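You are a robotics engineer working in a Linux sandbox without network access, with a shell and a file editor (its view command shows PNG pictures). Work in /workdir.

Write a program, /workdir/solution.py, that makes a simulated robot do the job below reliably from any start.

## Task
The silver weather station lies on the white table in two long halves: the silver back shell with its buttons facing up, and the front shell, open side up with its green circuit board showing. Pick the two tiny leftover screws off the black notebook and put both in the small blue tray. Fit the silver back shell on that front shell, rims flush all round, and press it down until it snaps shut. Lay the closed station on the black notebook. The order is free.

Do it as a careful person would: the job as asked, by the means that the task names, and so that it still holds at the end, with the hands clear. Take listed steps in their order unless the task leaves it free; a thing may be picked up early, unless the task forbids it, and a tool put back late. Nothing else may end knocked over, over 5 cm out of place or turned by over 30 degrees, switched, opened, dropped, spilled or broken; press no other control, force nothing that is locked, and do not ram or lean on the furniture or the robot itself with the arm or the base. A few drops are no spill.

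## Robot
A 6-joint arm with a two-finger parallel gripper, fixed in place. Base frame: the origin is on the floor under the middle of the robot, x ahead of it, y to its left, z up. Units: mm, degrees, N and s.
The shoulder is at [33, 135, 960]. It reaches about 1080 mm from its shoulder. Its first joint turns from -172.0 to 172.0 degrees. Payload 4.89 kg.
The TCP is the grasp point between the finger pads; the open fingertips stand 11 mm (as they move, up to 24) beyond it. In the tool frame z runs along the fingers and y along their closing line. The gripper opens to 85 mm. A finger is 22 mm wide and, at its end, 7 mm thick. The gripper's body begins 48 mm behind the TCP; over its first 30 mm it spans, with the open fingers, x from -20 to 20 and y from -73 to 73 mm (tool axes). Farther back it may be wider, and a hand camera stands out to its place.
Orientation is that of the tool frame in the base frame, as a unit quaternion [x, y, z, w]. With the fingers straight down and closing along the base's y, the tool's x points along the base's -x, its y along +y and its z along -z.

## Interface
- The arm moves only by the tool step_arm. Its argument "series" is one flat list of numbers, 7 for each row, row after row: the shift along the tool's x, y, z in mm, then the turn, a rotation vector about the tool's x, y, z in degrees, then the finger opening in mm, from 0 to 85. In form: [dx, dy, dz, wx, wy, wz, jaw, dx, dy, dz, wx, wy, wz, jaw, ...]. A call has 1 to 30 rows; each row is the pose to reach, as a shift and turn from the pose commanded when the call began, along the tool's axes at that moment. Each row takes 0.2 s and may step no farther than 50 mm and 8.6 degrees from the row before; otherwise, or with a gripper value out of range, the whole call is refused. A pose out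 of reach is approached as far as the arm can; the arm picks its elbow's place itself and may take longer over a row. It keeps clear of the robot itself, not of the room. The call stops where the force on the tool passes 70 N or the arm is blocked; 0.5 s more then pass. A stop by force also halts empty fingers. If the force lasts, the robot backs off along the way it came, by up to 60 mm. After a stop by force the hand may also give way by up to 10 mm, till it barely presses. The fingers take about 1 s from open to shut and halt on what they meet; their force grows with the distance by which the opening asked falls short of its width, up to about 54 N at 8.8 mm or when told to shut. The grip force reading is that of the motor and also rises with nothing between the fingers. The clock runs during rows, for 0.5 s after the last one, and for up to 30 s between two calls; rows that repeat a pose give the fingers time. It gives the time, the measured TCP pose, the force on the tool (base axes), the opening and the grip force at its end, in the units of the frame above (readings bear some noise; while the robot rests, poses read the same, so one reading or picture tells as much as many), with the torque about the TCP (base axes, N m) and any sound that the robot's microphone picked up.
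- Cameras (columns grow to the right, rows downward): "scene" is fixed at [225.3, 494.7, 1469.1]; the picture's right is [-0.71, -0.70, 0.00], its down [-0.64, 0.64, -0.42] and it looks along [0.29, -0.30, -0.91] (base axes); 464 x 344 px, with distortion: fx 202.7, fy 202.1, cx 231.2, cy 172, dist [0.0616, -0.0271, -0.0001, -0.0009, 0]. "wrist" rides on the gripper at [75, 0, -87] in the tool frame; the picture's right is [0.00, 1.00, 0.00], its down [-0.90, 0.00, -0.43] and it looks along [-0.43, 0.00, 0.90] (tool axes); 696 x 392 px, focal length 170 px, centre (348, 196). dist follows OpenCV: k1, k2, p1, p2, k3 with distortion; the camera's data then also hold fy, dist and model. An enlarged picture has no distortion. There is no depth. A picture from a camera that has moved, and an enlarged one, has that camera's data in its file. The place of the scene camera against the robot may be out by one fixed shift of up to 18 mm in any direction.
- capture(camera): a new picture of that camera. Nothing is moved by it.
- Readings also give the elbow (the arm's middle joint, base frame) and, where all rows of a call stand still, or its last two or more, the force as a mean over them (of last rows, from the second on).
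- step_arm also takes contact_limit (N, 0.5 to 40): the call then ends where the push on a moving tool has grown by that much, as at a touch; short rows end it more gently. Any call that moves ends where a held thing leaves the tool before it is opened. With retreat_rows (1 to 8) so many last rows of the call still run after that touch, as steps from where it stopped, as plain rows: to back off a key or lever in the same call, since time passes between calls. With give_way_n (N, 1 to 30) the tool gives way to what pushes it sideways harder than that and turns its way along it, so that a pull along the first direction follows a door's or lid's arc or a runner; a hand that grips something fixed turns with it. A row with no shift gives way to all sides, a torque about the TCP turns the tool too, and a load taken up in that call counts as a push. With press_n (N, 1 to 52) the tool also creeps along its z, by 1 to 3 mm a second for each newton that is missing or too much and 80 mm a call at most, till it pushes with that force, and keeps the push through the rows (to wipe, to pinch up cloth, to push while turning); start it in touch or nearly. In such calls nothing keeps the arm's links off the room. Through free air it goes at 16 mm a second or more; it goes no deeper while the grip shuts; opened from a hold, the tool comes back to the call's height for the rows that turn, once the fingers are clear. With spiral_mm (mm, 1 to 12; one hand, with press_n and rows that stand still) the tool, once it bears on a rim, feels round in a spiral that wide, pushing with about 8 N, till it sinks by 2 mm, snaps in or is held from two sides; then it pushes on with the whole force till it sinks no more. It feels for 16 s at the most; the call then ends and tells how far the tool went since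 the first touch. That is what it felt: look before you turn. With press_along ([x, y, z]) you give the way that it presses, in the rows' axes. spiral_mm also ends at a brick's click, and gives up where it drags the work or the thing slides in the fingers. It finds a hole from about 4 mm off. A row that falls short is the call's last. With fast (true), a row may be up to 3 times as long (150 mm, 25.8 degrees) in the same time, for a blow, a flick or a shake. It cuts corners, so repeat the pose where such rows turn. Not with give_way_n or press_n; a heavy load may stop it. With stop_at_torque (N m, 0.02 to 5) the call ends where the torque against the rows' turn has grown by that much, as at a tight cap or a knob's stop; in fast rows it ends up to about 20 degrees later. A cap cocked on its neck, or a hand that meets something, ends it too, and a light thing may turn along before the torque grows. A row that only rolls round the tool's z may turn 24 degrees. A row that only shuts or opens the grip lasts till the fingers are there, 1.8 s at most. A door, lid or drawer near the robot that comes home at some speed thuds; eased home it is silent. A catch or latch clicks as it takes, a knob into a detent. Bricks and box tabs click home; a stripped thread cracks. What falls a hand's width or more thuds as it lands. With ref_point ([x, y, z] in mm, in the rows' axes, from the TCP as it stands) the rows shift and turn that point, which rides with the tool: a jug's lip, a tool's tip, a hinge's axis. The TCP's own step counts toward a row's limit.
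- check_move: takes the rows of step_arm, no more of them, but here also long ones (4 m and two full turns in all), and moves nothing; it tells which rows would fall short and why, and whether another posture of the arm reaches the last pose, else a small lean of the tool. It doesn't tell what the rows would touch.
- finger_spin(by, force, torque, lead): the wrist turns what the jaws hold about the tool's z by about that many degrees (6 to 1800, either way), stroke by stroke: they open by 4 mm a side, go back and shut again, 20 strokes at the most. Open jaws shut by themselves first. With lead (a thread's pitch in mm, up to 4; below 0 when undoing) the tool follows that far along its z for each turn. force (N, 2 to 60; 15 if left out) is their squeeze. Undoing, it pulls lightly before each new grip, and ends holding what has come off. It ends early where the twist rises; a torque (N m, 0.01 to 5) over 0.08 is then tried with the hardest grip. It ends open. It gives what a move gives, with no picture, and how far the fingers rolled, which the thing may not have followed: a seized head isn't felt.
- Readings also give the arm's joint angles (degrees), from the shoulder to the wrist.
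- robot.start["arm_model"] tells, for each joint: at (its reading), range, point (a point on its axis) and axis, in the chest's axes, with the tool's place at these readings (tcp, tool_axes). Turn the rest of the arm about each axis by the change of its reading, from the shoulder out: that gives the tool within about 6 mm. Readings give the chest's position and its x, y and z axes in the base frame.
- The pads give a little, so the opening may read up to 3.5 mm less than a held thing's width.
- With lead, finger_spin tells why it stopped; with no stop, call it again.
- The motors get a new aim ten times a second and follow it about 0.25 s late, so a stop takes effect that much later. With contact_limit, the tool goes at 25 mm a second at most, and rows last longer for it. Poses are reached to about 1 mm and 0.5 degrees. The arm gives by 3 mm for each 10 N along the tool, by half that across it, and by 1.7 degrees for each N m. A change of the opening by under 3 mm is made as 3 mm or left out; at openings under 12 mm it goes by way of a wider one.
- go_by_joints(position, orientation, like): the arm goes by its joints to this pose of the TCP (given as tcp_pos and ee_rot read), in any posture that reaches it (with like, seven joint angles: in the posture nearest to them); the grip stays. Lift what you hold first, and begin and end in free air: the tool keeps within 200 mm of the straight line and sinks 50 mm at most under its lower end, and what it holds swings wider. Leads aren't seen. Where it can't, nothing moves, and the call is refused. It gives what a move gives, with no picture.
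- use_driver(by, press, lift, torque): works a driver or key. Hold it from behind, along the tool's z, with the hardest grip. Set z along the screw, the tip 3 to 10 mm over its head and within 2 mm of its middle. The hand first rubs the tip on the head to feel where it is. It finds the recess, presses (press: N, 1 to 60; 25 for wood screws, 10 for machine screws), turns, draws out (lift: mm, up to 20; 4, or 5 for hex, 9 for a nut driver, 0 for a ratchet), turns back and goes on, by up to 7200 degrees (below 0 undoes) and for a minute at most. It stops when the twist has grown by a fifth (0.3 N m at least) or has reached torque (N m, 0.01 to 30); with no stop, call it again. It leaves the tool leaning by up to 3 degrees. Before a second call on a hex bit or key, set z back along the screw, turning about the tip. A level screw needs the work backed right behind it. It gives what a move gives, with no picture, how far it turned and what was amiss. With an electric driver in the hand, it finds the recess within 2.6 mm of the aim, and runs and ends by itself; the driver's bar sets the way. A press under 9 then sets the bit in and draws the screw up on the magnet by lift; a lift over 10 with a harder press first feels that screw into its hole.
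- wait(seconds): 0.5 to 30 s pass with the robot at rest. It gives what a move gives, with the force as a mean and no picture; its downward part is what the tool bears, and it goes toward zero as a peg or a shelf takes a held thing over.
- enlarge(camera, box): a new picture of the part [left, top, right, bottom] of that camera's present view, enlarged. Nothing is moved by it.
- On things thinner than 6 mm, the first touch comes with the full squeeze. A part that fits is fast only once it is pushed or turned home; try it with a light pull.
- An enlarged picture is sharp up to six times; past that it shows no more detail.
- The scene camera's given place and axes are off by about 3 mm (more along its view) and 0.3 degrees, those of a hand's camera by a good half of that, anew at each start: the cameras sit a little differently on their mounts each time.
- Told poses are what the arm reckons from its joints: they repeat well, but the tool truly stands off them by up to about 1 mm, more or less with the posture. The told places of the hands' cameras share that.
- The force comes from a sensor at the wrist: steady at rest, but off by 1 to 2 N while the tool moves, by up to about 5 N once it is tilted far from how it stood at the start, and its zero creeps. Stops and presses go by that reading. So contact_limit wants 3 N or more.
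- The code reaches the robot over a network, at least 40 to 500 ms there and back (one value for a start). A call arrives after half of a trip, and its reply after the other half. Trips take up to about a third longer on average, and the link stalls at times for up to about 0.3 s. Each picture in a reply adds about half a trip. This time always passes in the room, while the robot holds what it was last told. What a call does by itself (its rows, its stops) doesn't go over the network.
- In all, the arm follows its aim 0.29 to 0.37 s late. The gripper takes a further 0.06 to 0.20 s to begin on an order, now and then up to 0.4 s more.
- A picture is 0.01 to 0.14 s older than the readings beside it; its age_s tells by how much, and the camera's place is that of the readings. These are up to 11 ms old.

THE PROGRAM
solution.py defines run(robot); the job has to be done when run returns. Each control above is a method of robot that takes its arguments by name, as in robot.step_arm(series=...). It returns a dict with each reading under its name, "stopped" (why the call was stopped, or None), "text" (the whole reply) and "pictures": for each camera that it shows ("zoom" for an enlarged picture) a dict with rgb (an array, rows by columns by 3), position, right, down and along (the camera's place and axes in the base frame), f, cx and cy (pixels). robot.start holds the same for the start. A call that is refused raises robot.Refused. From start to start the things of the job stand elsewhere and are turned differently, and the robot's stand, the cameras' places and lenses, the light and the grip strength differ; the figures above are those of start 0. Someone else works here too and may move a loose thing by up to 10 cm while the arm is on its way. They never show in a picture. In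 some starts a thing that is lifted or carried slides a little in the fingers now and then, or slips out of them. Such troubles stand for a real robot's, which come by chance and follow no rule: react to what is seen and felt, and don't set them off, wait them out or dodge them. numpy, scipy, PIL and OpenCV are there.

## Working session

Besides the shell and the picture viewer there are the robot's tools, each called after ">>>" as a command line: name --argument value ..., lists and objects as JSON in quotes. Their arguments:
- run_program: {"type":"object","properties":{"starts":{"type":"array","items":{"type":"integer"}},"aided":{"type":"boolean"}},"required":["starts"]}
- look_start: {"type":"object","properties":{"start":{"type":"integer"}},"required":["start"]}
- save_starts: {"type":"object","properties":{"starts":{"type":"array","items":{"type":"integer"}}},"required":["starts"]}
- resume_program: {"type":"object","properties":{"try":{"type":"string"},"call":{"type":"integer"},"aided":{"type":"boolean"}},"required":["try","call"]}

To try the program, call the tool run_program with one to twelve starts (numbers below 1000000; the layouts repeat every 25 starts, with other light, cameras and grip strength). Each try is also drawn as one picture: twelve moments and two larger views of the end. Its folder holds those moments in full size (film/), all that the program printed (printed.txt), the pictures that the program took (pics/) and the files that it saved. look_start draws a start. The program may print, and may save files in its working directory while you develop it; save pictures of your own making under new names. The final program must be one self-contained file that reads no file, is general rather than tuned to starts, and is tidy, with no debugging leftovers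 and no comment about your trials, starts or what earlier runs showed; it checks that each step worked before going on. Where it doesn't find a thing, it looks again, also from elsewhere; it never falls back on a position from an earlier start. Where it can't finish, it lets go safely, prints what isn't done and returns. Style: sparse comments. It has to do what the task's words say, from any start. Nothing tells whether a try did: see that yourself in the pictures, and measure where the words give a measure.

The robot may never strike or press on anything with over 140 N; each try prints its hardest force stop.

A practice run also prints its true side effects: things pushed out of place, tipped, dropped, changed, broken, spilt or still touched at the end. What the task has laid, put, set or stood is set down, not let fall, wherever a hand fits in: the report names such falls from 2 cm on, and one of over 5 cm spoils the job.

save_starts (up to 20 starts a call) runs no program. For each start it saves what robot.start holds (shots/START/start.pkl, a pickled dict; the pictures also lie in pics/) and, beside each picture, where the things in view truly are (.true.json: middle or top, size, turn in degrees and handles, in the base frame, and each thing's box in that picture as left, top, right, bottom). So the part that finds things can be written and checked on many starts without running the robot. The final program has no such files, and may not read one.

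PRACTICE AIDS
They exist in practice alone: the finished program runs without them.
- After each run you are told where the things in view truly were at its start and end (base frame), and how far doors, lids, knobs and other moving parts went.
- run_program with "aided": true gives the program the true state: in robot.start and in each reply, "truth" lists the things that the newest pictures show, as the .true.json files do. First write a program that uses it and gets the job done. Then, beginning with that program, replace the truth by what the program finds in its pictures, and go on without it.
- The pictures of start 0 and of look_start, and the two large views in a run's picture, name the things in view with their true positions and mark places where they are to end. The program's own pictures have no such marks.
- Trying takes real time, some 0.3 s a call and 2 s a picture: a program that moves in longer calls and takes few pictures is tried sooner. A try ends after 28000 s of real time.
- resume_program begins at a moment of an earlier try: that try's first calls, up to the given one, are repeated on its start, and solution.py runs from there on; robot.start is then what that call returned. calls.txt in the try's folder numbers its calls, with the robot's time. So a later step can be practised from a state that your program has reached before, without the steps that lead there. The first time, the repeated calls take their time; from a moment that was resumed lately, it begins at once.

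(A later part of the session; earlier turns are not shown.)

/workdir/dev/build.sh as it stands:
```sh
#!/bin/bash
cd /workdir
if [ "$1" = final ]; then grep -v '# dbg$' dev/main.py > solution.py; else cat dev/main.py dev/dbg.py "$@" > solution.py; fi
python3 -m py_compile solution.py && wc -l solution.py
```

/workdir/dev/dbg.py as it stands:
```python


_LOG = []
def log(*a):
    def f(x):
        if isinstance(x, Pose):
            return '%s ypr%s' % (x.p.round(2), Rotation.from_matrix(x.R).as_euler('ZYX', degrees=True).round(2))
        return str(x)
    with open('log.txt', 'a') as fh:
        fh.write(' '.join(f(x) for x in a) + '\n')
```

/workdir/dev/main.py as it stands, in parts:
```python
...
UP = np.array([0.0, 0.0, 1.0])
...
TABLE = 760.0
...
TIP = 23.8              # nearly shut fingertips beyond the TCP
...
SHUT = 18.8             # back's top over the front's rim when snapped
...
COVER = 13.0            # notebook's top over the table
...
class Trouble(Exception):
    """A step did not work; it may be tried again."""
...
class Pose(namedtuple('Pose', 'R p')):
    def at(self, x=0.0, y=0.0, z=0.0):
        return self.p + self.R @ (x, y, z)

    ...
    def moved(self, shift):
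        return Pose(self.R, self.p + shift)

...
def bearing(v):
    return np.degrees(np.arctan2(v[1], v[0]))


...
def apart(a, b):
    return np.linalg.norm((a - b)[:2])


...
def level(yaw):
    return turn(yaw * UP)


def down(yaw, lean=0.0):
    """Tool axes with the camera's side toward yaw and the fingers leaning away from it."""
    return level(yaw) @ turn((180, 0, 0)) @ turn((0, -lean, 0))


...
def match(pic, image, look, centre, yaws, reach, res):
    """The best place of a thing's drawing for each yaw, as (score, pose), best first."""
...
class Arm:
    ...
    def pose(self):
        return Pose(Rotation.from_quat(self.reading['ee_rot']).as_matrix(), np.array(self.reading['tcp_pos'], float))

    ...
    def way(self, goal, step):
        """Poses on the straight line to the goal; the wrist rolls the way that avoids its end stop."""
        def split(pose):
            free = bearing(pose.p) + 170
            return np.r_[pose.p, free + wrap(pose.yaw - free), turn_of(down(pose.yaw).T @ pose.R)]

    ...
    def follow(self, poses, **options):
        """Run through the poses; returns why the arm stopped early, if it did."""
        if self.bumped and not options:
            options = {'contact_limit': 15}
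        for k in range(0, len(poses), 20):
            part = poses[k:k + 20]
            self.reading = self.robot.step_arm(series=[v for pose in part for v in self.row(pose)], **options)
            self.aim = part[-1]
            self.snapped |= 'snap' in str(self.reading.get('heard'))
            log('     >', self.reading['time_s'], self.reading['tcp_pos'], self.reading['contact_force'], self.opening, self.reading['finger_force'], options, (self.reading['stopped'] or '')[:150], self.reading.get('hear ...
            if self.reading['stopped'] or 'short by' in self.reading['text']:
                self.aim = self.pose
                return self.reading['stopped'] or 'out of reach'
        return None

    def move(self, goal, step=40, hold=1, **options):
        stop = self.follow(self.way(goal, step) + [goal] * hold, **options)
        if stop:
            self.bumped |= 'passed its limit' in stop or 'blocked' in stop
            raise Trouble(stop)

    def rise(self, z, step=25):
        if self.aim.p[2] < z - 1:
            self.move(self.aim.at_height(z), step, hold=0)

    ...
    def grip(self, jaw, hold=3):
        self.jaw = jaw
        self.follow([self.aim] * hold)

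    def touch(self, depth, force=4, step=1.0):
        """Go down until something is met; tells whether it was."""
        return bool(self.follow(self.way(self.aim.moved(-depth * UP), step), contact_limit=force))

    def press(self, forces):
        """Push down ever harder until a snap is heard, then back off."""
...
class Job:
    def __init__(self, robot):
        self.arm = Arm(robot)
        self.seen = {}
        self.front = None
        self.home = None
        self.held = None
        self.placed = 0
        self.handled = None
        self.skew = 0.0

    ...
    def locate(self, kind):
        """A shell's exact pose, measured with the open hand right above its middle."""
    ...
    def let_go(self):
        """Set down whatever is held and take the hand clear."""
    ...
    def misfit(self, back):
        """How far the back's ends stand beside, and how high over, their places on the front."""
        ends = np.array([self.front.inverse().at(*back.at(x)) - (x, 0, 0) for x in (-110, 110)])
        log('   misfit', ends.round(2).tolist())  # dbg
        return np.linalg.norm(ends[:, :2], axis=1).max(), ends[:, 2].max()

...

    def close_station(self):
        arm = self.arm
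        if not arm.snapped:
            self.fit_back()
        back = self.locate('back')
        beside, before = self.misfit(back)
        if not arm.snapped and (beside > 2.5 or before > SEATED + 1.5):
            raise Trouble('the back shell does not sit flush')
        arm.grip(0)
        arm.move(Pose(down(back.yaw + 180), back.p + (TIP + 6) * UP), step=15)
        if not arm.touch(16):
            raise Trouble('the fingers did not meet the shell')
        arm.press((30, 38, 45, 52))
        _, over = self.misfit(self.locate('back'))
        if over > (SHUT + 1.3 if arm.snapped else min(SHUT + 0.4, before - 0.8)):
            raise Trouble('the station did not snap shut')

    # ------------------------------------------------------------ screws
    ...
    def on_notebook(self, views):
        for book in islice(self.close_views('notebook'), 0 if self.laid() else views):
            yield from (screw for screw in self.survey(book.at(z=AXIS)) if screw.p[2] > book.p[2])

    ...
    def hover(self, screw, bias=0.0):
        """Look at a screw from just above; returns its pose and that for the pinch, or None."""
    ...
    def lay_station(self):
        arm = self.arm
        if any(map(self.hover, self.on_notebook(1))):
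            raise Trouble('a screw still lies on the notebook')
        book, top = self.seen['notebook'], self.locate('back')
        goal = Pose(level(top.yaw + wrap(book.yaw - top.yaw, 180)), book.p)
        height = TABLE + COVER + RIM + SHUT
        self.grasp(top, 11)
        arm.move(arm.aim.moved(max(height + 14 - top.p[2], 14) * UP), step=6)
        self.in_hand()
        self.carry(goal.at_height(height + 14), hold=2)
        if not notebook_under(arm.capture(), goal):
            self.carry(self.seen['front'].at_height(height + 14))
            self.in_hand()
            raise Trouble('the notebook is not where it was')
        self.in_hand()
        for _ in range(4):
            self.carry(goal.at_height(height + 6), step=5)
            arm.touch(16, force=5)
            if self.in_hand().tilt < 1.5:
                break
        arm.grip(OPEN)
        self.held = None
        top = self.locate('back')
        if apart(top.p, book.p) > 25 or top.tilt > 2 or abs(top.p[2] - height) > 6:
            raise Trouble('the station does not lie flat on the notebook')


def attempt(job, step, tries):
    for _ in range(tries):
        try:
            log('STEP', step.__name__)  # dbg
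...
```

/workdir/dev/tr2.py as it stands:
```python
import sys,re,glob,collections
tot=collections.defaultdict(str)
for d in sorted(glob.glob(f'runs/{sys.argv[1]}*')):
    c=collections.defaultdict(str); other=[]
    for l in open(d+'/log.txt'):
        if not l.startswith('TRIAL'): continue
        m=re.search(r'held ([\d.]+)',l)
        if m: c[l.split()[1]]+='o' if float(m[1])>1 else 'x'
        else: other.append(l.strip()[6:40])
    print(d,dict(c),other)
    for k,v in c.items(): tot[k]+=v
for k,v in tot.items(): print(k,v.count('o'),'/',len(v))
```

```bash
cd /workdir && cat > dev/pin.py <<'EOF'
import sys,re,glob
for d in sorted(glob.glob(f'runs/{sys.argv[1]}*')):
    print('==',d)
    L=[l for l in open(d+'/log.txt')]
    for i,l in enumerate(L):
        m=re.match(r'\s+> ([\d.]+) (\[.*?\]) (\[.*?\]) ([\d.-]+) ([\d.-]+) (\{.*?\})',l)
        if m and "'contact_limit': 3}" in l and 12<float(m[4])<17:
            s=''; j=i
            for l2 in L[i:i+6]:
                m=re.match(r'\s+> ([\d.]+) (\[.*?\]) (\[.*?\]) ([\d.-]+) ([\d.-]+) (\{.*?\})',l2)
                if m and s.count('|')<5: s+='|z%.1f F%.0f o%s g%.0f '%(eval(m[2])[2],eval(m[3])[2],m[4],float(m[5]))
                if 'MISS' in l2 or 'SLIP' in l2: s+=l2[:4]
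            p=[x for x in L[:i] if 'pinch' in x][-1].split()[1:]; b=[x for x in L[:i] if 'blob' in x][-1].split()[1:4]
            print(''.join(b),','.join(p),s)
EOF
python3 dev/pin.py 036; for d in runs/0[23]*; do [ -f $d/log.txt ] && grep -q "snap" $d/log.txt && echo "$d $(grep -E 'misfit|snap' $d/log.txt | grep -B1 -A1 snap | grep misfit | cut -c11- | tr '\n' ' ')"; done 2>/dev/null | cut -c6-150 | tail -42
```

```text
== runs/036_start101
9.8x4.3 0,0,0 |z797.2 F1 o13.9 g0 |z797.1 F10 o13.9 g0 |z797.1 F10 o3.1 g7 |z797.1 F10 o3.1 g7 |z803.4 F-0 o3.1 g7 
9.9x4.5 0,0,0 |z797.2 F0 o14.4 g0 |z797.1 F12 o14.4 g0 |z797.0 F12 o3.1 g3 |z797.0 F12 o3.1 g3 |z803.5 F-0 o3.1 g4 
== runs/036_start104
9.6x4.3 0,0,0 |z797.7 F1 o14.1 g0 |z797.7 F10 o14.1 g0 |z797.5 F10 o3.3 g6 |z797.5 F10 o3.3 g7 |z804.2 F-0 o3.3 g7 
9.8x4.3 0,0,0 |z797.7 F1 o14.4 g0 |z797.6 F10 o14.4 g0 |z797.5 F10 o3.6 g4 |z797.8 F11 o3.3 g52 |z803.8 F-0 o3.3 g52 
10.4x4.2 0,0,0 |z785.1 F1 o14.4 g0 |z785.1 F9 o14.4 g0 |z785.0 F9 o4.5 g0 |z784.9 F9 o3.6 g52 |z790.4 F-1 o3.6 g52 
== runs/036_start105
9.4x4.2 0,0,0 |z797.2 F0 o14.4 g0 |z797.1 F9 o14.4 g0 |z796.6 F10 o3.6 g2 |z796.6 F10 o3.6 g2 |z803.7 F-1 o3.2 g2 
9.5x4.2 0,0,0 |z797.0 F1 o14.0 g0 |z796.9 F11 o14.0 g0 |z796.7 F11 o3.2 g0 |z796.9 F11 o3.2 g41 |z803.6 F-1 o3.2 g42 
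9.8x5.1 0,0,0 |z784.1 F0 o14.4 g0 |z784.1 F9 o14.4 g2 |z784.0 F10 o5.6 g1 |z783.9 F9 o3.2 g41 |z790.7 F-1 o3.2 g41 
== runs/036_start106
10.1x4.6 0,0,0 |z797.4 F1 o13.9 g0 |z797.4 F9 o14.3 g1 |z797.3 F9 o3.7 g3 |z797.3 F9 o3.7 g3 |z803.3 F-0 o0.0 g22 MISS
10.1x4.5 0,0,0 |z797.4 F1 o13.9 g0 |z797.4 F10 o13.9 g0 |z797.2 F10 o3.1 g1 |z797.2 F10 o3.1 g47 |z803.7 F-0 o3.1 g47 SLIP
10.1x4.5 0,0,0 |z797.5 F1 o14.3 g0 |z797.4 F10 o14.3 g1 |z797.2 F10 o3.1 g2 |z800.0 F13 o0.0 g42 |z803.6 F0 o0.0 g42 MISS
10.0x4.5 0,0,0 |z797.5 F1 o14.3 g0 |z797.5 F10 o14.3 g1 |z797.4 F10 o5.1 g3 |z797.3 F10 o3.1 g47 |z803.5 F0 o3.1 g47 
10.1x4.5 0,0,0 |z797.6 F1 o14.3 g0 |z797.5 F10 o14.3 g0 |z797.4 F11 o3.1 g3 |z797.4 F11 o3.1 g2 |z803.3 F0 o3.1 g3 
== runs/036_start120
9.8x4.3 0,0,0 |z797.0 F0 o13.9 g0 |z797.0 F10 o13.9 g0 |z796.9 F9 o4.8 g0 |z797.3 F10 o3.1 g43 |z800.1 F0 o0.0 g30 MISS
9.8x4.3 0,0,0 |z797.1 F1 o13.9 g0 |z797.1 F10 o13.9 g0 |z797.0 F9 o5.5 g0 |z797.4 F9 o2.9 g43 |z803.9 F-1 o0.0 g30 MISS
9.8x4.3 0,0,0 |z797.0 F1 o13.9 g0 |z797.0 F10 o14.4 g0 |z796.9 F9 o3.6 g3 |z796.9 F9 o3.6 g3 |z803.5 F-1 o0.0 g14 MISS
9.6x4.4 0,0,0 |z797.0 F1 o13.9 g0 |z797.0 F10 o13.9 g0 |z796.8 F10 o3.6 g3 |z796.8 F9 o3.6 g3 SLIP|z803.6 F-1 o0.0 g39 
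9.7x4.5 0,0,0 |z797.0 F0 o13.9 g0 |z797.0 F10 o13.9 g0 |z796.8 F10 o3.6 g3 |z796.8 F10 o3.6 g4 |z803.9 F-1 o3.6 g3 
9.8x4.5 0,0,0 |z797.2 F-0 o14.4 g0 |z797.2 F10 o14.4 g0 |z797.0 F10 o3.1 g2 |z797.0 F11 o3.1 g2 |z803.4 F-1 o0.0 g40 MISS
10.0x4.4 0,0,0 |z797.2 F-0 o14.4 g0 |z797.2 F10 o14.4 g0 |z797.0 F11 o3.1 g3 |z797.0 F11 o3.1 g3 |z803.5 F-0 o3.1 g2 
021_start2 [[0.08, -2.81, 20.88], [0.08, -3.6, 20.98]] [[-0.04, -2.92, 19.32], [-0.04, -2.75, 19.38]] 
022_start3 [[0.15, 0.91, 20.26], [0.15, 0.19, 20.54]] [[0.14, 1.01, 18.89], [0.14, 0.8, 19.09]] 
022_start4 [[0.2, -0.28, 20.16], [0.2, -0.98, 20.04]] [[-0.07, -0.54, 18.82], [-0.07, -0.79, 18.96]] 
022_start6 [[-0.33, -0.5, 20.81], [-0.33, -0.24, 20.41]] [[-0.31, -0.69, 19.7], [-0.32, -0.15, 19.11]] 
022_start7 [[-0.07, 1.24, 20.12], [-0.08, -0.29, 20.43]] [[0.15, 0.84, 18.84], [0.15, -0.09, 19.13]] 
022_start8 [[0.2, -0.65, 20.48], [0.2, -0.45, 20.22]] [[-0.0, -0.09, 19.09], [-0.0, 0.26, 18.91]] 
022_start9 [[-0.86, 0.42, 20.57], [-0.86, 0.66, 19.92]] [[-0.5, 0.53, 19.4], [-0.5, 0.79, 18.65]] 
023_start10 [[-0.11, -0.04, 20.29], [-0.11, 0.02, 20.69]] [[0.0, 0.15, 19.08], [0.0, 0.21, 19.35]] 
023_start11 [[0.15, 0.19, 20.47], [0.15, -0.24, 20.25]] [[-0.04, 0.05, 19.24], [-0.04, 0.24, 19.09]] 
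023_start12 [[-0.09, 0.02, 20.59], [-0.09, -0.03, 20.58]] [[-0.14, 0.03, 19.29], [-0.14, 0.23, 19.49]] 
023_start13 [[-0.3, 0.58, 20.18], [-0.3, 0.28, 20.61]] [[-0.31, 0.4, 19.07], [-0.31, 0.37, 19.25]] 
023_start14 [[-0.13, 0.08, 20.26], [-0.13, 0.49, 20.12]] [[-0.06, 0.3, 18.94], [-0.06, 0.58, 18.8]] 
023_start15 [[-0.25, 0.98, 20.67], [-0.25, -0.42, 20.19]] [[-0.24, 0.8, 19.19], [-0.24, 0.49, 18.73]] 
023_start16 [[0.65, -0.08, 20.39], [0.65, -0.18, 20.23]] [[0.52, 0.16, 19.41], [0.52, 0.28, 19.27]] 
023_start17 [[-0.02, -0.02, 20.85], [-0.02, 0.41, 20.15]] [[0.16, 0.18, 19.54], [0.15, 0.54, 18.9]] 
031_start15 [[-0.36, 0.9, 20.67], [-0.37, -0.4, 20.12]] [[-0.56, 0.46, 19.49], [-0.56, 0.09, 18.92]] 
031_start17 [[-0.7, 0.41, 20.74], [-0.7, 0.62, 20.12]] [[-0.37, 0.36, 19.4], [-0.37, 0.59, 18.77]] 
031_start19 [[-0.19, 0.58, 20.04], [-0.19, 1.24, 20.87]] [[-0.24, 1.3, 18.71], [-0.24, 1.38, 19.44]] 
031_start21 [[-0.19, -0.36, 20.52], [-0.2, 0.54, 20.13]] [[0.04, 0.01, 19.03], [0.04, 0.39, 18.75]] 
031_start22 [[-0.41, -0.29, 20.82], [-0.41, -0.09, 19.91]] [[-0.09, 0.25, 19.79], [-0.09, 0.54, 18.94]] 
031_start23 [[0.01, 0.17, 20.24], [0.01, 1.03, 20.32]] [[-0.02, 0.18, 19.14], [-0.02, 0.61, 19.13]] 
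031_start24 [[-0.53, 0.39, 20.16], [-0.53, -1.04, 20.26]] [[-0.17, 0.44, 19.02], [-0.17, -0.33, 19.01]] 
033_start20 [[-0.59, 0.2, 20.24], [-0.59, 0.63, 20.42]] [[-0.61, 0.78, 19.12], [-0.61, 1.13, 19.2]] 
033_start206 [[0.36, 1.24, 19.98], [0.36, 1.21, 19.96]] [[0.41, 1.08, 19.0], [0.41, 1.05, 19.01]] 
033_start215 [[0.23, 0.44, 20.12], [0.23, 0.08, 20.14]] [[0.07, 0.99, 19.0], [0.07, 1.09, 19.02]] 
033_start222 [[-0.82, 0.56, 20.78], [-0.82, 0.41, 20.01]] [[-0.6, 1.28, 19.66], [-0.6, 1.13, 18.97]] 
036_start101 [[-0.46, 0.7, 20.23], [-0.47, -0.2, 20.45]] [[-0.43, 0.41, 19.02], [-0.43, -0.01, 19.32]] 
036_start104 [[-0.22, 0.71, 20.15], [-0.22, 1.36, 19.91]] [[0.03, 0.84, 19.07], [0.02, 1.41, 18.86]] 
036_start105 [[0.06, -0.57, 20.19], [0.05, -1.3, 20.74]] [[0.39, -0.69, 19.11], [0.39, -0.61, 19.7]] 
036_start106 [[0.29, 0.47, 20.29], [0.29, 0.58, 20.34]] [[0.03, 0.56, 19.05], [0.03, 0.87, 18.91]] 
036_start120 [[0.3, -0.67, 19.92], [0.3, -0.66, 20.04]] [[0.39, -0.47, 19.24], [0.39, -0.38, 19.21]] 
```

```bash
cd /workdir && cat > dev/hts.py <<'EOF'
import sys,re,glob
for d in sorted(sum((glob.glob(f'runs/{a}*') for a in sys.argv[1:]),[])):
    try: L=open(d+'/log.txt').read().split('\n')
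    except: continue
    if not any('STEP lay' in l for l in L): continue
    def z(l): return float(l.split('[')[1].split(']')[0].split()[2])
    i=next(i for i,l in enumerate(L) if 'STEP lay' in l)
    before=[z(l) for l in L[:i] if re.search(r'fit back [789]',l)]
    after=[z(l) for l in L[i:] if re.search(r'fit back [789]',l)]
    heard=set(re.findall(r'\b(snap|click|thud|crack|pop)\b',' '.join(L)))
    if after: print(d[5:], 'seated %.2f shut %.2f'%tuple(before[-2:]), 'then', [round(a-before[-1],2) for a in after], heard)
EOF
python3 dev/hts.py 022 023 031 033 036; sed -n 380,420p runs/036_start105/log.txt | cut -c1-150
```

```text
022_start3 seated 791.37 shut 789.96 then [0.19, 13.11] {'snap'}
022_start4 seated 791.86 shut 790.65 then [0.18, 12.97] {'snap'}
022_start6 seated 793.52 shut 792.32 then [-0.17, 12.84] {'snap'}
022_start7 seated 794.96 shut 793.67 then [-0.03, 13.19] {'snap'}
022_start8 seated 793.00 shut 791.65 then [0.07, 12.99] {'snap'}
022_start9 seated 790.44 shut 789.22 then [0.14, 13.08] {'snap'}
023_start10 seated 794.93 shut 793.65 then [0.19, 12.99] {'snap'}
023_start11 seated 789.51 shut 788.31 then [-0.03, 12.92] {'snap'}
023_start12 seated 790.70 shut 789.50 then [-0.26, 12.51] {'snap'}
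023_start13 seated 790.99 shut 789.75 then [0.23, 13.04] {'snap'}
023_start14 seated 793.19 shut 791.86 then [0.33, 13.19] {'snap'}
023_start15 seated 790.68 shut 789.21 then [0.3, 15.08, 15.0, 14.94, 14.94, 14.37] {'snap'}
023_start16 seated 789.44 shut 788.47 then [-0.3, 12.79] {'snap'}
023_start17 seated 792.91 shut 791.63 then [-0.07, 12.91] {'thud', 'snap'}
031_start15 seated 790.65 shut 789.46 then [0.1, 12.89] {'snap'}
031_start17 seated 792.80 shut 791.46 then [0.27, 13.34] {'snap'}
031_start19 seated 792.15 shut 790.77 then [0.25, 13.09] {'snap'}
031_start21 seated 794.33 shut 792.90 then [0.27, 13.2] {'snap'}
031_start22 seated 792.07 shut 791.07 then [-0.15, 12.91] {'snap'}
031_start23 seated 792.01 shut 790.87 then [0.12, 13.1] {'snap'}
031_start24 seated 792.05 shut 790.86 then [0.04, 12.98] {'thud', 'snap'}
033_start20 seated 791.71 shut 790.53 then [0.02, 13.09] {'snap'}
033_start206 seated 791.19 shut 790.22 then [-0.21, 12.85] {'snap'}
033_start215 seated 789.90 shut 788.78 then [-0.09, 12.93] {'snap'}
033_start222 seated 795.60 shut 794.52 then [0.01, -0.12, 13.08] {'snap'}
036_start101 seated 792.45 shut 791.28 then [-0.02, 7.44, 7.37, 12.97] {'snap'}
036_start104 seated 793.43 shut 792.36 then [0.26, 13.22, 13.35] {'snap'}
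036_start105 seated 788.44 shut 787.38 then [-0.22, 14.0, 14.23] {'pop', 'snap'}
036_start106 seated 794.64 shut 793.30 then [0.02, 13.01, 13.15] {'snap'}
036_start120 seated 790.43 shut 789.67 then [-0.32, -0.27, -0.28, 12.82] {'snap'}
     > 383.9 [559.8, 569.5, 847.9] [0.2, 0.1, -0.5] 85.2 0.1 {}   
   fit back 9 9 0.23 [565.98 563.81 787.16] ypr[-44.98  -0.17  -0.13]
     > 386.6 [559.9, 569.1, 808.7] [-0.2, 0.1, -0.6] 85.2 0.0 {}   
     > 389.1 [559.9, 569.4, 776.2] [0.1, -0.2, 0.2] 85.2 0.0 {'contact_limit': 6}   
     > 391.4 [559.9, 569.4, 776.6] [0.4, 0.7, -0.1] 72.4 46.0 {}   
     > 393.6 [559.7, 569.8, 806.6] [-0.3, 0.2, -2.8] 72.4 45.3 {}   
   fit back 5 6 2.38 [565.16 563.38 817.17] ypr[-45.06  -0.05  -0.42]
   held [ -8.38  -0.73 -10.58] ypr[-179.96    0.18  179.88]
     > 398.4 [750.2, 356.2, 807.1] [0.5, 0.0, -2.8] 72.4 45.8 {}   
   under [4.   4.18 3.93 4.02 5.12 5.19]
   fit back 5 6 2.38 [755.82 350.27 817.68] ypr[-45.05   0.15   0.09]
   held [ -8.1   -0.18 -10.63] ypr[-179.98    0.19  179.86]
SLIP lay_station [750.4, 355.6, 798.8] None
     > 404.3 [750.4, 355.6, 799.2] [0.4, 0.5, -0.3] 72.4 45.3 {} a held thing left the tool  
     > 405.6 [750.4, 355.6, 799.2] [0.5, 0.7, -0.4] 72.4 45.6 {'contact_limit': 4} stopped in row 3: the force on the tool changed by as much as was a
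     > 407.3 [750.2, 355.6, 799.1] [-0.1, 0.4, -0.4] 85.2 0.1 {}  pop 
     > 409.0 [749.9, 355.6, 854.7] [-0.4, 0.1, -1.2] 85.2 0.1 {}   
STEP lay_station
     > 410.6 [750.0, 355.7, 869.4] [-0.5, 1.3, -0.4] 85.2 0.0 {}   
   fit back 9 9 0.21 [755.23 349.41 801.38] ypr[-44.84  -0.12  -0.18]
     > 413.6 [749.5, 355.1, 823.0] [-0.5, 0.1, -1.1] 85.2 0.1 {}   
     > 416.0 [749.9, 354.9, 790.3] [0.0, 0.2, 0.2] 85.2 0.0 {'contact_limit': 6}   
     > 418.5 [748.8, 355.2, 790.7] [-0.7, -0.2, 2.0] 72.4 45.9 {}   
     > 420.2 [749.3, 354.8, 806.2] [-0.2, -0.2, -2.9] 72.4 45.1 {}   
   fit back 5 6 2.51 [755.48 348.29 816.81] ypr[-44.74   0.08  -0.26]
   held [ -9.04  -0.28 -10.55] ypr[179.71  -0.42 179.97]
     > 422.6 [750.7, 356.5, 806.7] [-0.1, -0.6, -3.5] 72.4 45.9 {}   
   under [4.07 4.25 4.   4.09 5.2  5.26]
   fit back 5 6 2.83 [756.69 350.14 817.4 ] ypr[-4.474e+01  1.000e-02 -3.100e-01]
   held [ -8.8   -0.3  -10.64] ypr[179.71  -0.35 179.92]
     > 425.4 [750.6, 356.6, 799.4] [-0.2, 0.2, -2.7] 72.4 45.8 {}   
     > 428.6 [750.6, 356.8, 790.9] [0.0, 0.3, -1.4] 72.4 45.4 {'contact_limit': 5} stopped in row 12: the force on the tool changed by as much as was 
   fit back 5 5 0.38 [756.32 350.31 801.83] ypr[-44.75  -0.1   -0.25]
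   held [ -8.71  -0.6  -10.87] ypr[ 179.72   -0.28 -179.91]
     > 431.5 [750.7, 356.7, 791.0] [0.5, 0.1, 0.6] 85.2 0.1 {}   
     > 433.4 [750.2, 355.6, 861.5] [-0.4, 0.1, -0.7] 85.2 0.1 {}   
   fit back 9 9 0.24 [756.14 350.19 801.61] ypr[-44.68  -0.17  -0.13]
     > 435.9 [750.2, 355.6, 861.4] [-0.3, 0.1, -1.1] 85.2 0.0 {}   
```

```bash
cd /workdir && python3 - <<'EOF'
s=open('dev/main.py').read()
s=s.replace("""            self.snapped |= 'snap' in str(self.reading.get('heard'))
""","""            heard = str(self.reading.get('heard'))
            self.snapped = 'snap' in heard or (self.snapped and 'pop' not in heard)
""")
s=s.replace("""        arm.grip(0)
        arm.move(Pose(down(back.yaw + 180), back.p + (TIP + 6) * UP), step=15)
        if not arm.touch(16):
            raise Trouble('the fingers did not meet the shell')
        arm.press((30, 38, 45, 52))
        _, over = self.misfit(self.locate('back'))
        if over > (SHUT + 1.3 if arm.snapped else min(SHUT + 0.4, before - 0.8)):
            raise Trouble('the station did not snap shut')
""","""        back = self.press_shut(back)
        if self.misfit(back)[1] > (SHUT + 1.3 if arm.snapped else min(SHUT + 0.4, before - 0.8)):
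            raise Trouble('the station did not snap shut')
        arm.snapped, self.shut_height = True, back.p[2]
""")
s=s.replace("""    def close_station(self):
""","""    def press_shut(self, back):
        \"\"\"Press on the back shell's middle with the shut fingers; returns its pose afterwards.\"\"\"
        arm = self.arm
        arm.grip(0)
        arm.move(Pose(down(back.yaw + 180), back.p + (TIP + 6) * UP), step=15)
        if not arm.touch(16):
            raise Trouble('the fingers did not meet the shell')
        arm.press((30, 38, 45, 52))
        return self.locate('back')

    def close_station(self):
""")
s=s.replace("""            raise Trouble('the station does not lie flat on the notebook')
""","""            raise Trouble('the station does not lie flat on the notebook')
        if not arm.snapped or top.p[2] > self.shut_height + COVER + 0.8:
            arm.snapped = False
            if self.press_shut(top).p[2] > self.shut_height + COVER + 0.8 and not arm.snapped:
                raise Trouble('the station has sprung open')
""")
s=s.replace("""        self.held = None
        self.placed = 0
""","""        self.held = None
        self.shut_height = None
        self.placed = 0
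""")
open('dev/main.py','w').write(s)
EOF
cat > dev/z5.py <<'EOF'

def run(robot):
    """Repeated pinches of a screw on the notebook, in several ways."""
    rng = np.random.default_rng(int(robot.start['tcp_pos'][0]))
    job = Job(robot); arm = job.arm
    global PINCHES
    PINCHES = PINCHES[:1]
    variants = {'p5_55_0': ('p5', 5.5, 0), 'p5_75_0': ('p5', 7.5, 0), '55_p35_0': (5.5, 'p3.5', 0), '75_p5_0': (7.5, 'p5', 0), 'p5_55_re': ('p5', 5.5, 0, 're')}
    names = list(variants)
    screw = None; pending = None; home = None
    def st(): return '(z%.1f F%.0f o%.1f g%.0f)' % (arm.pose.p[2], arm.reading['contact_force'][2], arm.opening, arm.reading['finger_force'])
    for n in range(45):
        v = names[n % len(names)]
        try:
            sighting = screw and job.hover(screw)
            if pending: log('ARRIVED', pending, sighting and round(apart(sighting[0].p, screw.p), 1))
            if not sighting or sighting[0].p[2] < TABLE + COVER:
                sighting = next(filter(None, map(job.hover, job.on_notebook(2))), None)
            if not sighting:
                log('TRIAL none left'); break
            screw, pinch = sighting
            home = screw.p if home is None else home
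            arm.grip(14, hold=2)
            arm.follow(arm.way(pinch.moved(3 * UP), 5) + [pinch.moved(3 * UP)] * 2, contact_limit=8)
            arm.touch(8, force=3)
            s = st()
            for j in variants[v]:
                if j == 're':
                    if arm.reading['finger_force'] < 15:
                        arm.grip(8); s += st(); arm.grip(0, hold=4); s += st()
                elif isinstance(j, str):
                    arm.follow(arm.way(arm.aim.moved(-float(j[1:]) * UP), 2.5))
                else:
                    arm.grip(j, hold=3 if j > 3 else 4); s += st()
            arm.follow(arm.way(pinch.moved(7 * UP), 3)); s += st()
            if arm.holding:
                for k in range(2):
                    to = home + np.r_[rng.uniform(-1, 1, 2) * (30 if k < 1 else 12), 0]
                    goal = Pose(down(bearing(to) + 180 + rng.uniform(-60, 60)), np.r_[to[:2], pinch.p[2] + (12 if k < 1 else 7)])
                    if arm.follow(arm.way(goal, 18) + [goal] * 3): break
            ok = arm.holding
            log('TRIAL', v, s, st(), 'held %.1f' % (arm.opening + 10 if ok else 0))
            pending = v + (' ok' if ok else ' miss')
            if ok:
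                if arm.opening < 2.5:
                    arm.move(Pose(down(arm.aim.yaw, 40), arm.aim.p))
                    screw = Pose(screw.R, np.r_[arm.aim.at(z=TIP)[:2], screw.p[2]])
                else:
                    screw = Pose(level(screw.yaw + arm.aim.yaw - pinch.yaw), np.r_[arm.aim.p[:2], screw.p[2]])
                arm.touch(14, force=3, step=1.5)
                arm.move(arm.aim.moved(1.0 * UP), hold=0)
            arm.grip(14)
            arm.rise(pinch.p[2] + 33)
        except (Trouble, robot.Refused) as why:
            log('TRIAL trouble', why); job.let_go(); screw = None; pending = None
    job.let_go()
EOF
dev/build.sh dev/z5.py
```

```text
1019 solution.py
```

>>> run_program --starts '[106,120,17,215]' --aided true

```text
start 106: the program ran to its end; ended at 444 s after 254 calls; force stops 0; side effects: none; picture: runs/037_start106/film.png
truly, at the start (base frame, mm): screw tray middle [555.0, 777.0, 768.0], turned 55.0 degrees; silver weather station middle [566.0, 566.0, 767.0], turned -45.0 degrees; notebook middle [750.0, 354.0, 766.0], turned 45.0 degrees
truly, at the end (base frame, mm): case screw middle [810.0, 355.0, 774.0], turned 0.0 degrees; screw tray middle [555.0, 777.0, 768.0], turned 55.0 degrees; case screw middle [800.0, 351.0, 774.0], turned -21.0 degrees; silver weather station middle [566.0, 566.0, 767.0], turned -45.0 degrees; notebook middle [761.0, 355.0, 766.0], turned 47.0 degrees; silver station talk button middle [649.0, 482.0, 768.0], slid to -0.0 (shut 0.0, open 1.0); stand cord middle [865.0, 571.0, 765.0]; battery charger middle [1015.0, 520.0, 773.0], turned -41.0 degrees; stand adapter plug middle [1190.0, 267.0, 890.0], turned -135.0 degrees; battery charger cord middle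 [1189.0, 396.0, 779.0]; sponge middle [1131.0, 573.0, 776.0]; rechargeable battery middle [1044.0, 704.0, 771.0], turned 45.0 degrees; rechargeable tray middle [1029.0, 718.0, 767.0], turned -42.0 degrees; rechargeable battery middle [1014.0, 731.0, 771.0], turned 50.0 degrees; battery charger plug middle [1261.0, 330.0, 890.0], turned -135.0 degrees; grey station battery cover middle [873.0, 790.0, 762.0], turned -109.0 degrees
truly, parts that move: silver station talk button slides from 0 (shut) to 1 (open) mm: -0 at the start, -0 to -0 on the way, -0 at the end; charger start button slides from 0 (shut) to 1 (open) mm: -0 at the start, -0 to -0 on the way, -0 at the end

start 120: the program ran to its end; ended at 734 s after 428 calls; force stops 0; side effects: none; picture: runs/037_start120/film.png
truly, at the start (base frame, mm): screw tray middle [614.0, 732.0, 769.0], turned -147.0 degrees; silver weather station middle [530.0, 530.0, 767.0], turned -45.0 degrees; notebook middle [714.0, 318.0, 766.0], turned 45.0 degrees; silver station back shell middle [318.0, 743.0, 770.0], turned -45.0 degrees; silver station battery cover middle [268.0, 793.0, 779.0], turned -45.0 degrees
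truly, at the end (base frame, mm): screw tray middle [614.0, 732.0, 769.0], turned -147.0 degrees; silver weather station middle [530.0, 530.0, 767.0], turned -45.0 degrees; notebook middle [732.0, 315.0, 766.0], turned 45.0 degrees; silver station talk button middle [614.0, 447.0, 768.0], slid to -0.0 (shut 0.0, open 1.0); stand cord middle [830.0, 536.0, 765.0]; battery charger middle [979.0, 484.0, 773.0], turned -41.0 degrees; stand adapter plug middle [1155.0, 231.0, 890.0], turned -135.0 degrees; battery charger cord middle [1154.0, 360.0, 779.0]; sponge middle [1096.0, 537.0, 776.0]; rechargeable battery middle [1008.0, 669.0, 771.0], turned 45.0 degrees; rechargeable tray middle [993.0, 682.0, 767.0], turned -42.0 degrees; grey station battery cover middle [838.0, 755.0, 762.0], turned -109.0 degrees
truly, parts that move: silver station talk button slides from 0 (shut) to 1 (open) mm: -0 at the start, -0 to -0 on the way, -0 at the end; charger start button slides from 0 (shut) to 1 (open) mm: -0 at the start, -0 to -0 on the way, -0 at the end

start 17: the program ran to its end; ended at 1210 s after 816 calls; force stops 0; side effects: none; picture: runs/037_start17/film.png
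truly, at the start (base frame, mm): screw tray middle [811.0, 433.0, 768.0], turned -147.0 degrees; silver weather station middle [566.0, 495.0, 767.0], turned -45.0 degrees; notebook middle [750.0, 283.0, 766.0], turned 45.0 degrees; silver station back shell middle [354.0, 707.0, 770.0], turned -45.0 degrees; silver station battery cover middle [303.0, 758.0, 779.0], turned -45.0 degrees
truly, at the end (base frame, mm): case screw middle [785.0, 273.0, 774.0], turned 114.0 degrees; screw tray middle [817.0, 441.0, 768.0], turned -142.0 degrees; silver weather station middle [566.0, 495.0, 767.0], turned -45.0 degrees; notebook middle [797.0, 291.0, 766.0], turned 51.0 degrees; silver station talk button middle [649.0, 411.0, 768.0], slid to -0.0 (shut 0.0, open 1.0); stand cord middle [866.0, 502.0, 765.0]; battery charger middle [1015.0, 449.0, 773.0], turned -41.0 degrees; stand adapter plug middle [1190.0, 196.0, 890.0], turned -135.0 degrees; battery charger cord middle [1189.0, 325.0, 779.0]; sponge middle [1131.0, 502.0, 776.0]
truly, parts that move: silver station alarm button slides from 0 (shut) to 1 (open) mm: -0 at the start, -0 to -0 on the way, -0 at the end; silver station hour button slides from 0 (shut) to 1 (open) mm: -0 at the start, -0 to -0 on the way, -0 at the end; silver station unit button slides from 0 (shut) to 1 (open) mm: -0 at the start, -0 to -0 on the way, -0 at the end; silver station channel button slides from 0 (shut) to 1 (open) mm: -0 at the start, -0 to -0 on the way, -0 at the end; silver station talk button slides from 0 (shut) to 1 (open) mm: -0 at the start, -0 to -0 on the way, -0 at the end; charger start button slides from 0 (shut) to 1 (open) mm: -0 at the start, -0 to -0 on the way, -0 at the end

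start 215: the program ran to its end; ended at 188 s after 144 calls; force stops 0; side effects: none; picture: runs/037_start215/film.png
truly, at the start (base frame, mm): screw tray middle [730.0, 553.0, 768.0], turned -86.0 degrees; silver weather station middle [530.0, 531.0, 767.0], turned -45.0 degrees; notebook middle [714.0, 318.0, 766.0], turned 45.0 degrees
truly, at the end (base frame, mm): screw tray middle [730.0, 553.0, 768.0], turned -86.0 degrees; silver weather station middle [530.0, 531.0, 767.0], turned -45.0 degrees; notebook middle [718.0, 316.0, 766.0], turned 45.0 degrees; silver station talk button middle [614.0, 447.0, 768.0], slid to -0.0 (shut 0.0, open 1.0); stand cord middle [829.0, 536.0, 765.0]; battery charger middle [979.0, 485.0, 773.0], turned -41.0 degrees; stand adapter plug middle [1155.0, 232.0, 890.0], turned -135.0 degrees; battery charger cord middle [1154.0, 361.0, 779.0]; sponge middle [1096.0, 538.0, 776.0]; rechargeable battery middle [1008.0, 669.0, 771.0], turned 45.0 degrees; rechargeable tray middle [993.0, 683.0, 767.0], turned -42.0 degrees; rechargeable battery middle [978.0, 696.0, 771.0], turned 50.0 degrees
truly, parts that move: silver station talk button slides from 0 (shut) to 1 (open) mm: -0 at the start, -0 to -0 on the way, -0 at the end
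```

```bash
cd /workdir && python3 dev/tr2.py 037; for d in runs/037*; do echo == $d; grep -hE "TRIAL|ARRIVED" $d/log.txt | grep -A1 -E "held 0.0|trouble" | grep -v '^--' | cut -c7-170; grep -h "ARRIVED.* ok" $d/log.txt | awk '{printf "%s ", $4}'; echo; done
```

```text
runs/037_start106 {'p5_55_0': 'xo', 'p5_75_0': 'oo', '55_p35_0': 'xo', '75_p5_0': 'oo', 'p5_55_re': 'oo'} ['none left']
runs/037_start120 {'p5_55_0': 'xooxo', 'p5_75_0': 'xoxo', '55_p35_0': 'oxoo', '75_p5_0': 'oooo', 'p5_55_re': 'ooox'} ['none left']
runs/037_start17 {'p5_55_0': 'oxoooooox', 'p5_75_0': 'oooooxoxo', '55_p35_0': 'oooxoooxx', '75_p5_0': 'ooooooooo', 'p5_55_re': 'ooooooooo'} []
runs/037_start215 {'p5_55_0': 'o', 'p5_75_0': 'o', '55_p35_0': 'x', '75_p5_0': 'o', 'p5_55_re': 'o'} ['none left']
p5_55_0 12 / 17
p5_75_0 12 / 16
55_p35_0 10 / 16
75_p5_0 16 / 16
p5_55_re 15 / 16
== runs/037_start106
p5_55_0 (z797.6 F0 o14.3 g0)(z797.4 F9 o3.7 g3)(z797.4 F9 o3.7 g3)(z803.6 F-0 o4.1 g0) (z803.6 F-0 o4.1 g0) held 0.0
D p5_55_0 miss 0.8
55_p35_0 (z797.6 F1 o13.9 g0)(z797.6 F0 o6.1 g0)(z797.3 F5 o3.1 g47)(z800.5 F2 o0.0 g42) (z800.5 F2 o0.0 g42) held 0.0
D 55_p35_0 miss 3.2
3.9 0.2 None 1.1 3.0 1.3 13.3 None 
== runs/037_start120
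p5_55_0 (z797.1 F1 o14.4 g0)(z797.1 F10 o3.1 g6)(z797.1 F10 o3.6 g6)(z804.0 F-1 o0.0 g30) (z804.0 F-1 o0.0 g30) held 0.0
D p5_55_0 miss 1.2
p5_75_0 (z797.0 F0 o13.9 g0)(z797.1 F10 o6.0 g0)(z797.7 F11 o2.9 g43)(z801.6 F-0 o0.0 g29) (z801.6 F-0 o0.0 g29) held 0.0
D p5_75_0 miss 2.1
55_p35_0 (z797.1 F0 o13.9 g0)(z797.1 F-0 o6.0 g0)(z796.9 F6 o3.1 g44)(z803.5 F-1 o3.1 g44) (z805.4 F-1 o0.0 g30) held 0.0
D 55_p35_0 miss 37.5
p5_75_0 (z797.1 F0 o13.9 g0)(z796.9 F11 o6.0 g0)(z797.1 F11 o3.1 g44)(z803.6 F-1 o0.0 g28) (z803.6 F-1 o0.0 g28) held 0.0
D p5_75_0 miss 1.6
p5_55_0 (z797.2 F1 o13.9 g0)(z797.9 F10 o2.9 g40)(z798.2 F12 o2.4 g40)(z804.1 F-0 o0.0 g10) (z804.1 F-0 o0.0 g10) held 0.0
D p5_55_0 miss 0.7
p5_55_re (z797.1 F0 o13.9 g0)(z796.9 F9 o3.1 g5)(z796.9 F10 o3.1 g5)(z797.1 F0 o7.9 g0)(z799.3 F1 o0.0 g40)(z803.1 F-0 o0.0 g40) (z803.1 F-0 o0.0 g40) held 0.0
D p5_55_re miss 5.4
0.7 1.5 1.0 0.6 10.4 4.2 None 1.2 0.3 0.8 0.5 2.2 1.4 18.8 None 
== runs/037_start17
p5_55_0 (z797.2 F1 o14.1 g0)(z797.0 F10 o4.2 g0)(z798.3 F13 o1.9 g44)(z803.5 F-0 o0.0 g31) (z803.5 F-0 o0.0 g31) held 0.0
D p5_55_0 miss 1.5
55_p35_0 (z796.8 F0 o14.1 g0)(z796.8 F0 o6.1 g0)(z796.6 F5 o3.0 g45)(z803.8 F-1 o0.0 g30) (z803.8 F-1 o0.0 g30) held 0.0
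D 55_p35_0 miss None
p5_75_0 (z797.1 F0 o14.1 g0)(z797.0 F10 o6.1 g1)(z798.2 F12 o2.3 g44)(z800.2 F-0 o0.0 g28) (z800.2 F-0 o0.0 g28) held 0.0
D p5_75_0 miss 1.7
p5_75_0 (z797.2 F0 o14.1 g0)(z797.1 F10 o6.1 g0)(z799.4 F14 o0.0 g41)(z801.7 F-0 o0.0 g29) (z801.7 F-0 o0.0 g29) held 0.0
D p5_75_0 miss 0.6
55_p35_0 (z797.1 F0 o14.1 g0)(z797.0 F0 o6.1 g0)(z796.9 F5 o3.0 g46)(z803.8 F-0 o0.0 g31) (z803.8 F-0 o0.0 g31) held 0.0
D 55_p35_0 miss 0.5
p5_55_0 (z797.1 F0 o14.1 g0)(z796.9 F9 o3.4 g6)(z796.9 F9 o3.4 g6)(z803.5 F0 o0.0 g22) (z803.5 F0 o0.0 g22) held 0.0
D p5_55_0 miss 1.6
55_p35_0 (z797.2 F-0 o14.1 g0)(z797.2 F-0 o6.1 g0)(z796.9 F6 o3.0 g46)(z804.1 F-0 o0.0 g31) (z804.1 F-0 o0.0 g31) held 0.0
D 55_p35_0 miss 3.9
0.5 0.9 0.3 3.4 0.4 2.6 1.7 0.4 0.3 0.7 0.6 1.0 0.2 0.6 1.4 4.7 2.9 0.5 0.3 5.0 0.5 5.3 0.9 1.2 0.4 0.8 1.2 0.6 0.7 2.3 0.8 0.6 0.7 0.7 0.5 1.4 2.5 
== runs/037_start215
55_p35_0 (z797.6 F0 o13.9 g0)(z797.6 F0 o6.0 g0)(z799.9 F11 o0.0 g45)(z803.6 F-0 o0.0 g33) (z803.6 F-0 o0.0 g33) held 0.0
D 55_p35_0 miss 1.2
1.6 None 1.0 None 
```

```bash
cd /workdir && for d in runs/037* runs/035_start23; do echo == $d; grep -nE "ARRIVED.*(ok None|ok 1[0-9]\.|_[0-9a-z]* None)" $d/log.txt | cut -d: -f1 | while read n; do head -n $n $d/log.txt | tac | sed '/TRIAL/q' | tac | grep -vE "pinch|blob" | cut -c1-175; echo; done; done | head -90
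```

```text
== runs/037_start106
TRIAL p5_55_re (z797.4 F1 o13.9 g0)(z797.2 F9 o4.8 g0)(z797.2 F9 o3.1 g46)(z804.1 F0 o3.1 g46) (z804.2 F0 o3.1 g47) held 13.1
     > 163.4 [804.3, 353.7, 797.4] [0.0, 0.3, 0.7] 3.1 46.9 {'contact_limit': 3} stopped in row 8: the force on the tool changed by as much as was asked; the commanded pose no
     > 164.8 [804.4, 353.7, 798.3] [-0.6, 0.1, 0.1] 3.1 47.3 {}   
     > 167.0 [804.4, 353.6, 798.3] [-0.5, 0.1, 0.1] 13.9 0.1 {}   
     > 168.5 [804.4, 353.7, 829.6] [-0.3, 0.0, 0.1] 13.9 0.1 {}   
     > 170.9 [804.4, 353.7, 829.4] [-0.7, 0.1, 0.0] 50.0 0.1 {'contact_limit': 8}   
ARRIVED p5_55_re ok None

TRIAL 75_p5_0 (z797.4 F1 o13.9 g0)(z797.5 F0 o8.2 g0)(z797.2 F9 o3.1 g47)(z803.5 F0 o3.1 g47) (z803.8 F0 o3.1 g47) held 13.1
     > 331.9 [790.1, 350.3, 797.3] [-0.1, -0.4, 1.3] 3.1 47.2 {'contact_limit': 3} stopped in row 8: the force on the tool changed by as much as was asked; the commanded pose 
     > 333.2 [789.9, 350.2, 798.3] [0.2, -0.3, 0.4] 3.1 46.4 {}   
     > 335.2 [789.9, 350.2, 798.4] [-0.1, -0.1, 0.4] 13.9 0.1 {}   
     > 336.8 [790.3, 350.3, 829.9] [0.0, -0.2, 0.1] 13.9 0.0 {}   
     > 339.2 [790.3, 350.3, 829.7] [0.0, -0.2, 0.2] 50.0 0.0 {'contact_limit': 8}   
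   screw [778.02 354.67 774.5 ] ypr[150.28   0.     0.  ]
     > 342.7 [777.8, 355.2, 829.6] [0.0, -0.7, 0.2] 50.0 0.0 {'contact_limit': 8}   
   screw [778.12 354.73 774.5 ] ypr[149.91   0.     0.  ]
ARRIVED 75_p5_0 ok 13.3

TRIAL p5_55_re (z797.3 F1 o13.9 g0)(z797.5 F10 o3.7 g5)(z797.5 F10 o3.7 g5)(z797.7 F1 o8.2 g0)(z797.7 F0 o3.1 g48)(z804.3 F0 o3.1 g47) (z803.9 F0 o3.1 g47) held 13.1
     > 375.6 [800.9, 351.9, 800.4] [0.0, -0.4, 1.3] 3.1 47.4 {'contact_limit': 3} stopped in row 5: the force on the tool changed by as much as was asked; the commanded pose n
     > 376.9 [800.8, 351.8, 801.4] [-0.1, -0.5, 0.3] 3.1 47.1 {}   
     > 378.9 [800.8, 351.8, 801.5] [-0.1, -0.4, 0.4] 13.9 0.1 {}   
     > 380.4 [800.7, 351.7, 829.7] [-0.1, 0.2, 0.6] 13.9 0.1 {}   
     > 382.8 [800.6, 352.1, 829.6] [-0.3, -0.1, 0.4] 50.0 0.0 {'contact_limit': 8}   
   screw [811.27 354.59 774.5 ] ypr[74.35  0.    0.  ]
     > 386.2 [810.9, 353.9, 830.0] [0.0, -0.4, 0.1] 50.0 0.1 {'contact_limit': 8}   
ARRIVED p5_55_re ok None

== runs/037_start120
TRIAL p5_75_0 (z797.2 F0 o13.9 g0)(z796.9 F9 o7.6 g0)(z796.8 F9 o3.1 g44)(z803.6 F-1 o3.1 g44) (z803.5 F-0 o3.1 g44) held 13.1
     > 238.6 [756.4, 309.4, 797.2] [-0.3, -0.1, 0.4] 3.1 43.9 {'contact_limit': 3} stopped in row 8: the force on the tool changed by as much as was asked; the commanded pose 
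     > 239.8 [756.4, 309.2, 798.3] [-0.2, 0.2, -0.3] 3.1 43.2 {}   
     > 241.7 [756.4, 309.2, 798.2] [-0.1, 0.1, -0.4] 13.9 0.1 {}   
     > 243.2 [756.6, 310.0, 829.8] [-0.7, -0.2, -0.6] 13.9 0.1 {}   
     > 245.4 [756.6, 310.0, 829.5] [-0.5, -0.3, -0.5] 49.9 0.0 {'contact_limit': 8}   
   screw [746.6 310.8 774.5] ypr[-166.25    0.      0.  ]
     > 248.7 [747.4, 310.9, 829.8] [0.3, -0.1, -0.9] 49.9 0.1 {'contact_limit': 8}   
   screw [746.32 311.14 774.5 ] ypr[-166.06    0.      0.  ]
ARRIVED p5_75_0 ok 10.4

TRIAL p5_55_re (z797.1 F-0 o13.9 g0)(z796.7 F9 o4.0 g0)(z796.7 F9 o3.1 g44)(z803.8 F-1 o3.1 g44) (z803.6 F-0 o3.1 g44) held 13.1
     > 340.0 [761.6, 321.0, 797.2] [0.3, -0.3, -0.5] 3.1 44.1 {'contact_limit': 3} stopped in row 8: the force on the tool changed by as much as was asked; the commanded pose 
     > 341.2 [761.6, 321.0, 798.1] [0.0, -0.2, -0.4] 3.1 44.3 {}   
     > 343.3 [761.6, 321.0, 798.2] [0.2, -0.2, -0.6] 13.9 0.1 {}   
     > 344.7 [761.0, 321.1, 829.8] [-0.5, 0.1, -0.5] 13.9 0.0 {}   
     > 347.0 [761.2, 320.8, 829.7] [-0.2, -0.2, -0.7] 49.9 0.0 {'contact_limit': 8}   
ARRIVED p5_55_re ok None

TRIAL 75_p5_0 (z797.0 F0 o13.9 g0)(z797.0 F0 o7.9 g0)(z796.8 F10 o3.1 g44)(z804.0 F-0 o3.1 g45) (z803.5 F0 o3.1 g44) held 13.1
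     > 624.1 [754.8, 319.2, 796.8] [0.0, 0.2, 0.4] 3.1 43.7 {'contact_limit': 3} stopped in row 9: the force on the tool changed by as much as was asked; the commanded pose no
     > 625.3 [754.9, 319.0, 798.1] [-0.1, -0.1, -0.6] 3.1 43.8 {}   
     > 627.1 [755.0, 319.0, 798.0] [0.0, -0.2, -0.5] 13.9 0.1 {}   
     > 628.5 [755.0, 319.4, 829.9] [-0.1, 0.1, -0.1] 13.9 0.0 {}   
     > 631.0 [755.0, 319.4, 829.7] [-0.1, 0.4, -0.5] 49.9 0.1 {'contact_limit': 8}   
   screw [772.71 327.24 774.5 ] ypr[-69.71   0.     0.  ]
     > 633.3 [755.6, 318.8, 855.4] [-0.1, 0.3, -0.2] 49.9 0.0 {}   
     > 635.1 [773.0, 326.8, 855.0] [-0.1, 0.2, -0.4] 49.9 0.1 {}   
     > 637.9 [772.9, 326.8, 829.9] [-0.8, 0.1, 0.2] 49.9 0.1 {'contact_limit': 8}   
   screw [772.   327.15 774.5 ] ypr[-71.55   0.     0.  ]
ARRIVED 75_p5_0 ok 18.8

TRIAL p5_55_0 (z797.1 F0 o13.9 g0)(z797.0 F10 o5.2 g0)(z796.9 F10 o3.1 g44)(z803.6 F-1 o3.1 g44) (z803.4 F-1 o3.1 g45) held 13.1
     > 702.5 [748.8, 311.3, 800.0] [-0.3, -0.3, 0.0] 3.1 43.9 {'contact_limit': 3} stopped in row 6: the force on the tool changed by as much as was asked; the commanded pose 
     > 703.7 [748.8, 311.2, 801.2] [0.0, 0.1, -0.1] 3.1 43.9 {}   
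     > 705.4 [748.8, 311.2, 801.2] [-0.3, 0.3, -0.6] 13.9 0.1 {}   
     > 706.9 [749.0, 311.4, 829.6] [0.6, 0.7, -0.8] 13.9 0.0 {}   
     > 709.1 [748.0, 311.8, 829.6] [0.1, 0.8, -0.3] 49.9 0.0 {'contact_limit': 8}   
ARRIVED p5_55_0 ok None

== runs/037_start17
== runs/037_start215
TRIAL p5_75_0 (z797.7 F0 o13.9 g0)(z797.6 F10 o7.7 g1)(z797.3 F10 o3.2 g50)(z803.8 F-0 o3.2 g50) (z804.1 F0 o3.2 g50) held 13.2
     > 74.8 [762.6, 318.2, 797.3] [-0.2, -0.5, 0.5] 3.2 49.9 {'contact_limit': 3} stopped in row 7: the force on the tool changed by as much as was asked; the commanded pose n
     > 75.8 [762.8, 318.1, 798.7] [-0.5, -0.4, 0.5] 3.2 49.6 {}   
     > 77.3 [762.8, 318.1, 798.7] [-0.3, -0.4, 0.3] 13.9 0.0 {}   
     > 78.5 [762.8, 318.3, 829.4] [-0.2, -0.5, -0.2] 13.9 0.1 {}   
     > 80.3 [762.8, 317.4, 829.8] [0.0, -0.2, -0.5] 50.0 0.1 {'contact_limit': 8}   
ARRIVED p5_75_0 ok None

TRIAL p5_55_re (z797.7 F0 o13.9 g0)(z797.4 F10 o6.0 g0)(z797.5 F10 o3.2 g50)(z803.8 F0 o3.2 g50) (z804.5 F-0 o3.2 g50) held 13.2
     > 164.8 [756.5, 321.8, 800.9] [-0.2, 0.0, 0.9] 3.2 49.8 {'contact_limit': 3} stopped in row 5: the force on the tool changed by as much as was asked; the commanded pose n
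     > 165.8 [756.3, 321.8, 801.7] [-0.1, 0.0, -0.2] 3.2 49.9 {}   
     > 167.4 [756.4, 321.8, 801.7] [0.2, 0.1, -0.3] 13.9 0.1 {}   
     > 168.6 [756.2, 321.7, 829.6] [0.3, -0.1, -0.4] 13.9 0.0 {}   
     > 170.3 [756.3, 321.7, 829.5] [0.4, 0.4, -0.2] 50.0 0.1 {'contact_limit': 8}   
ARRIVED p5_55_re ok None

== runs/035_start23
```

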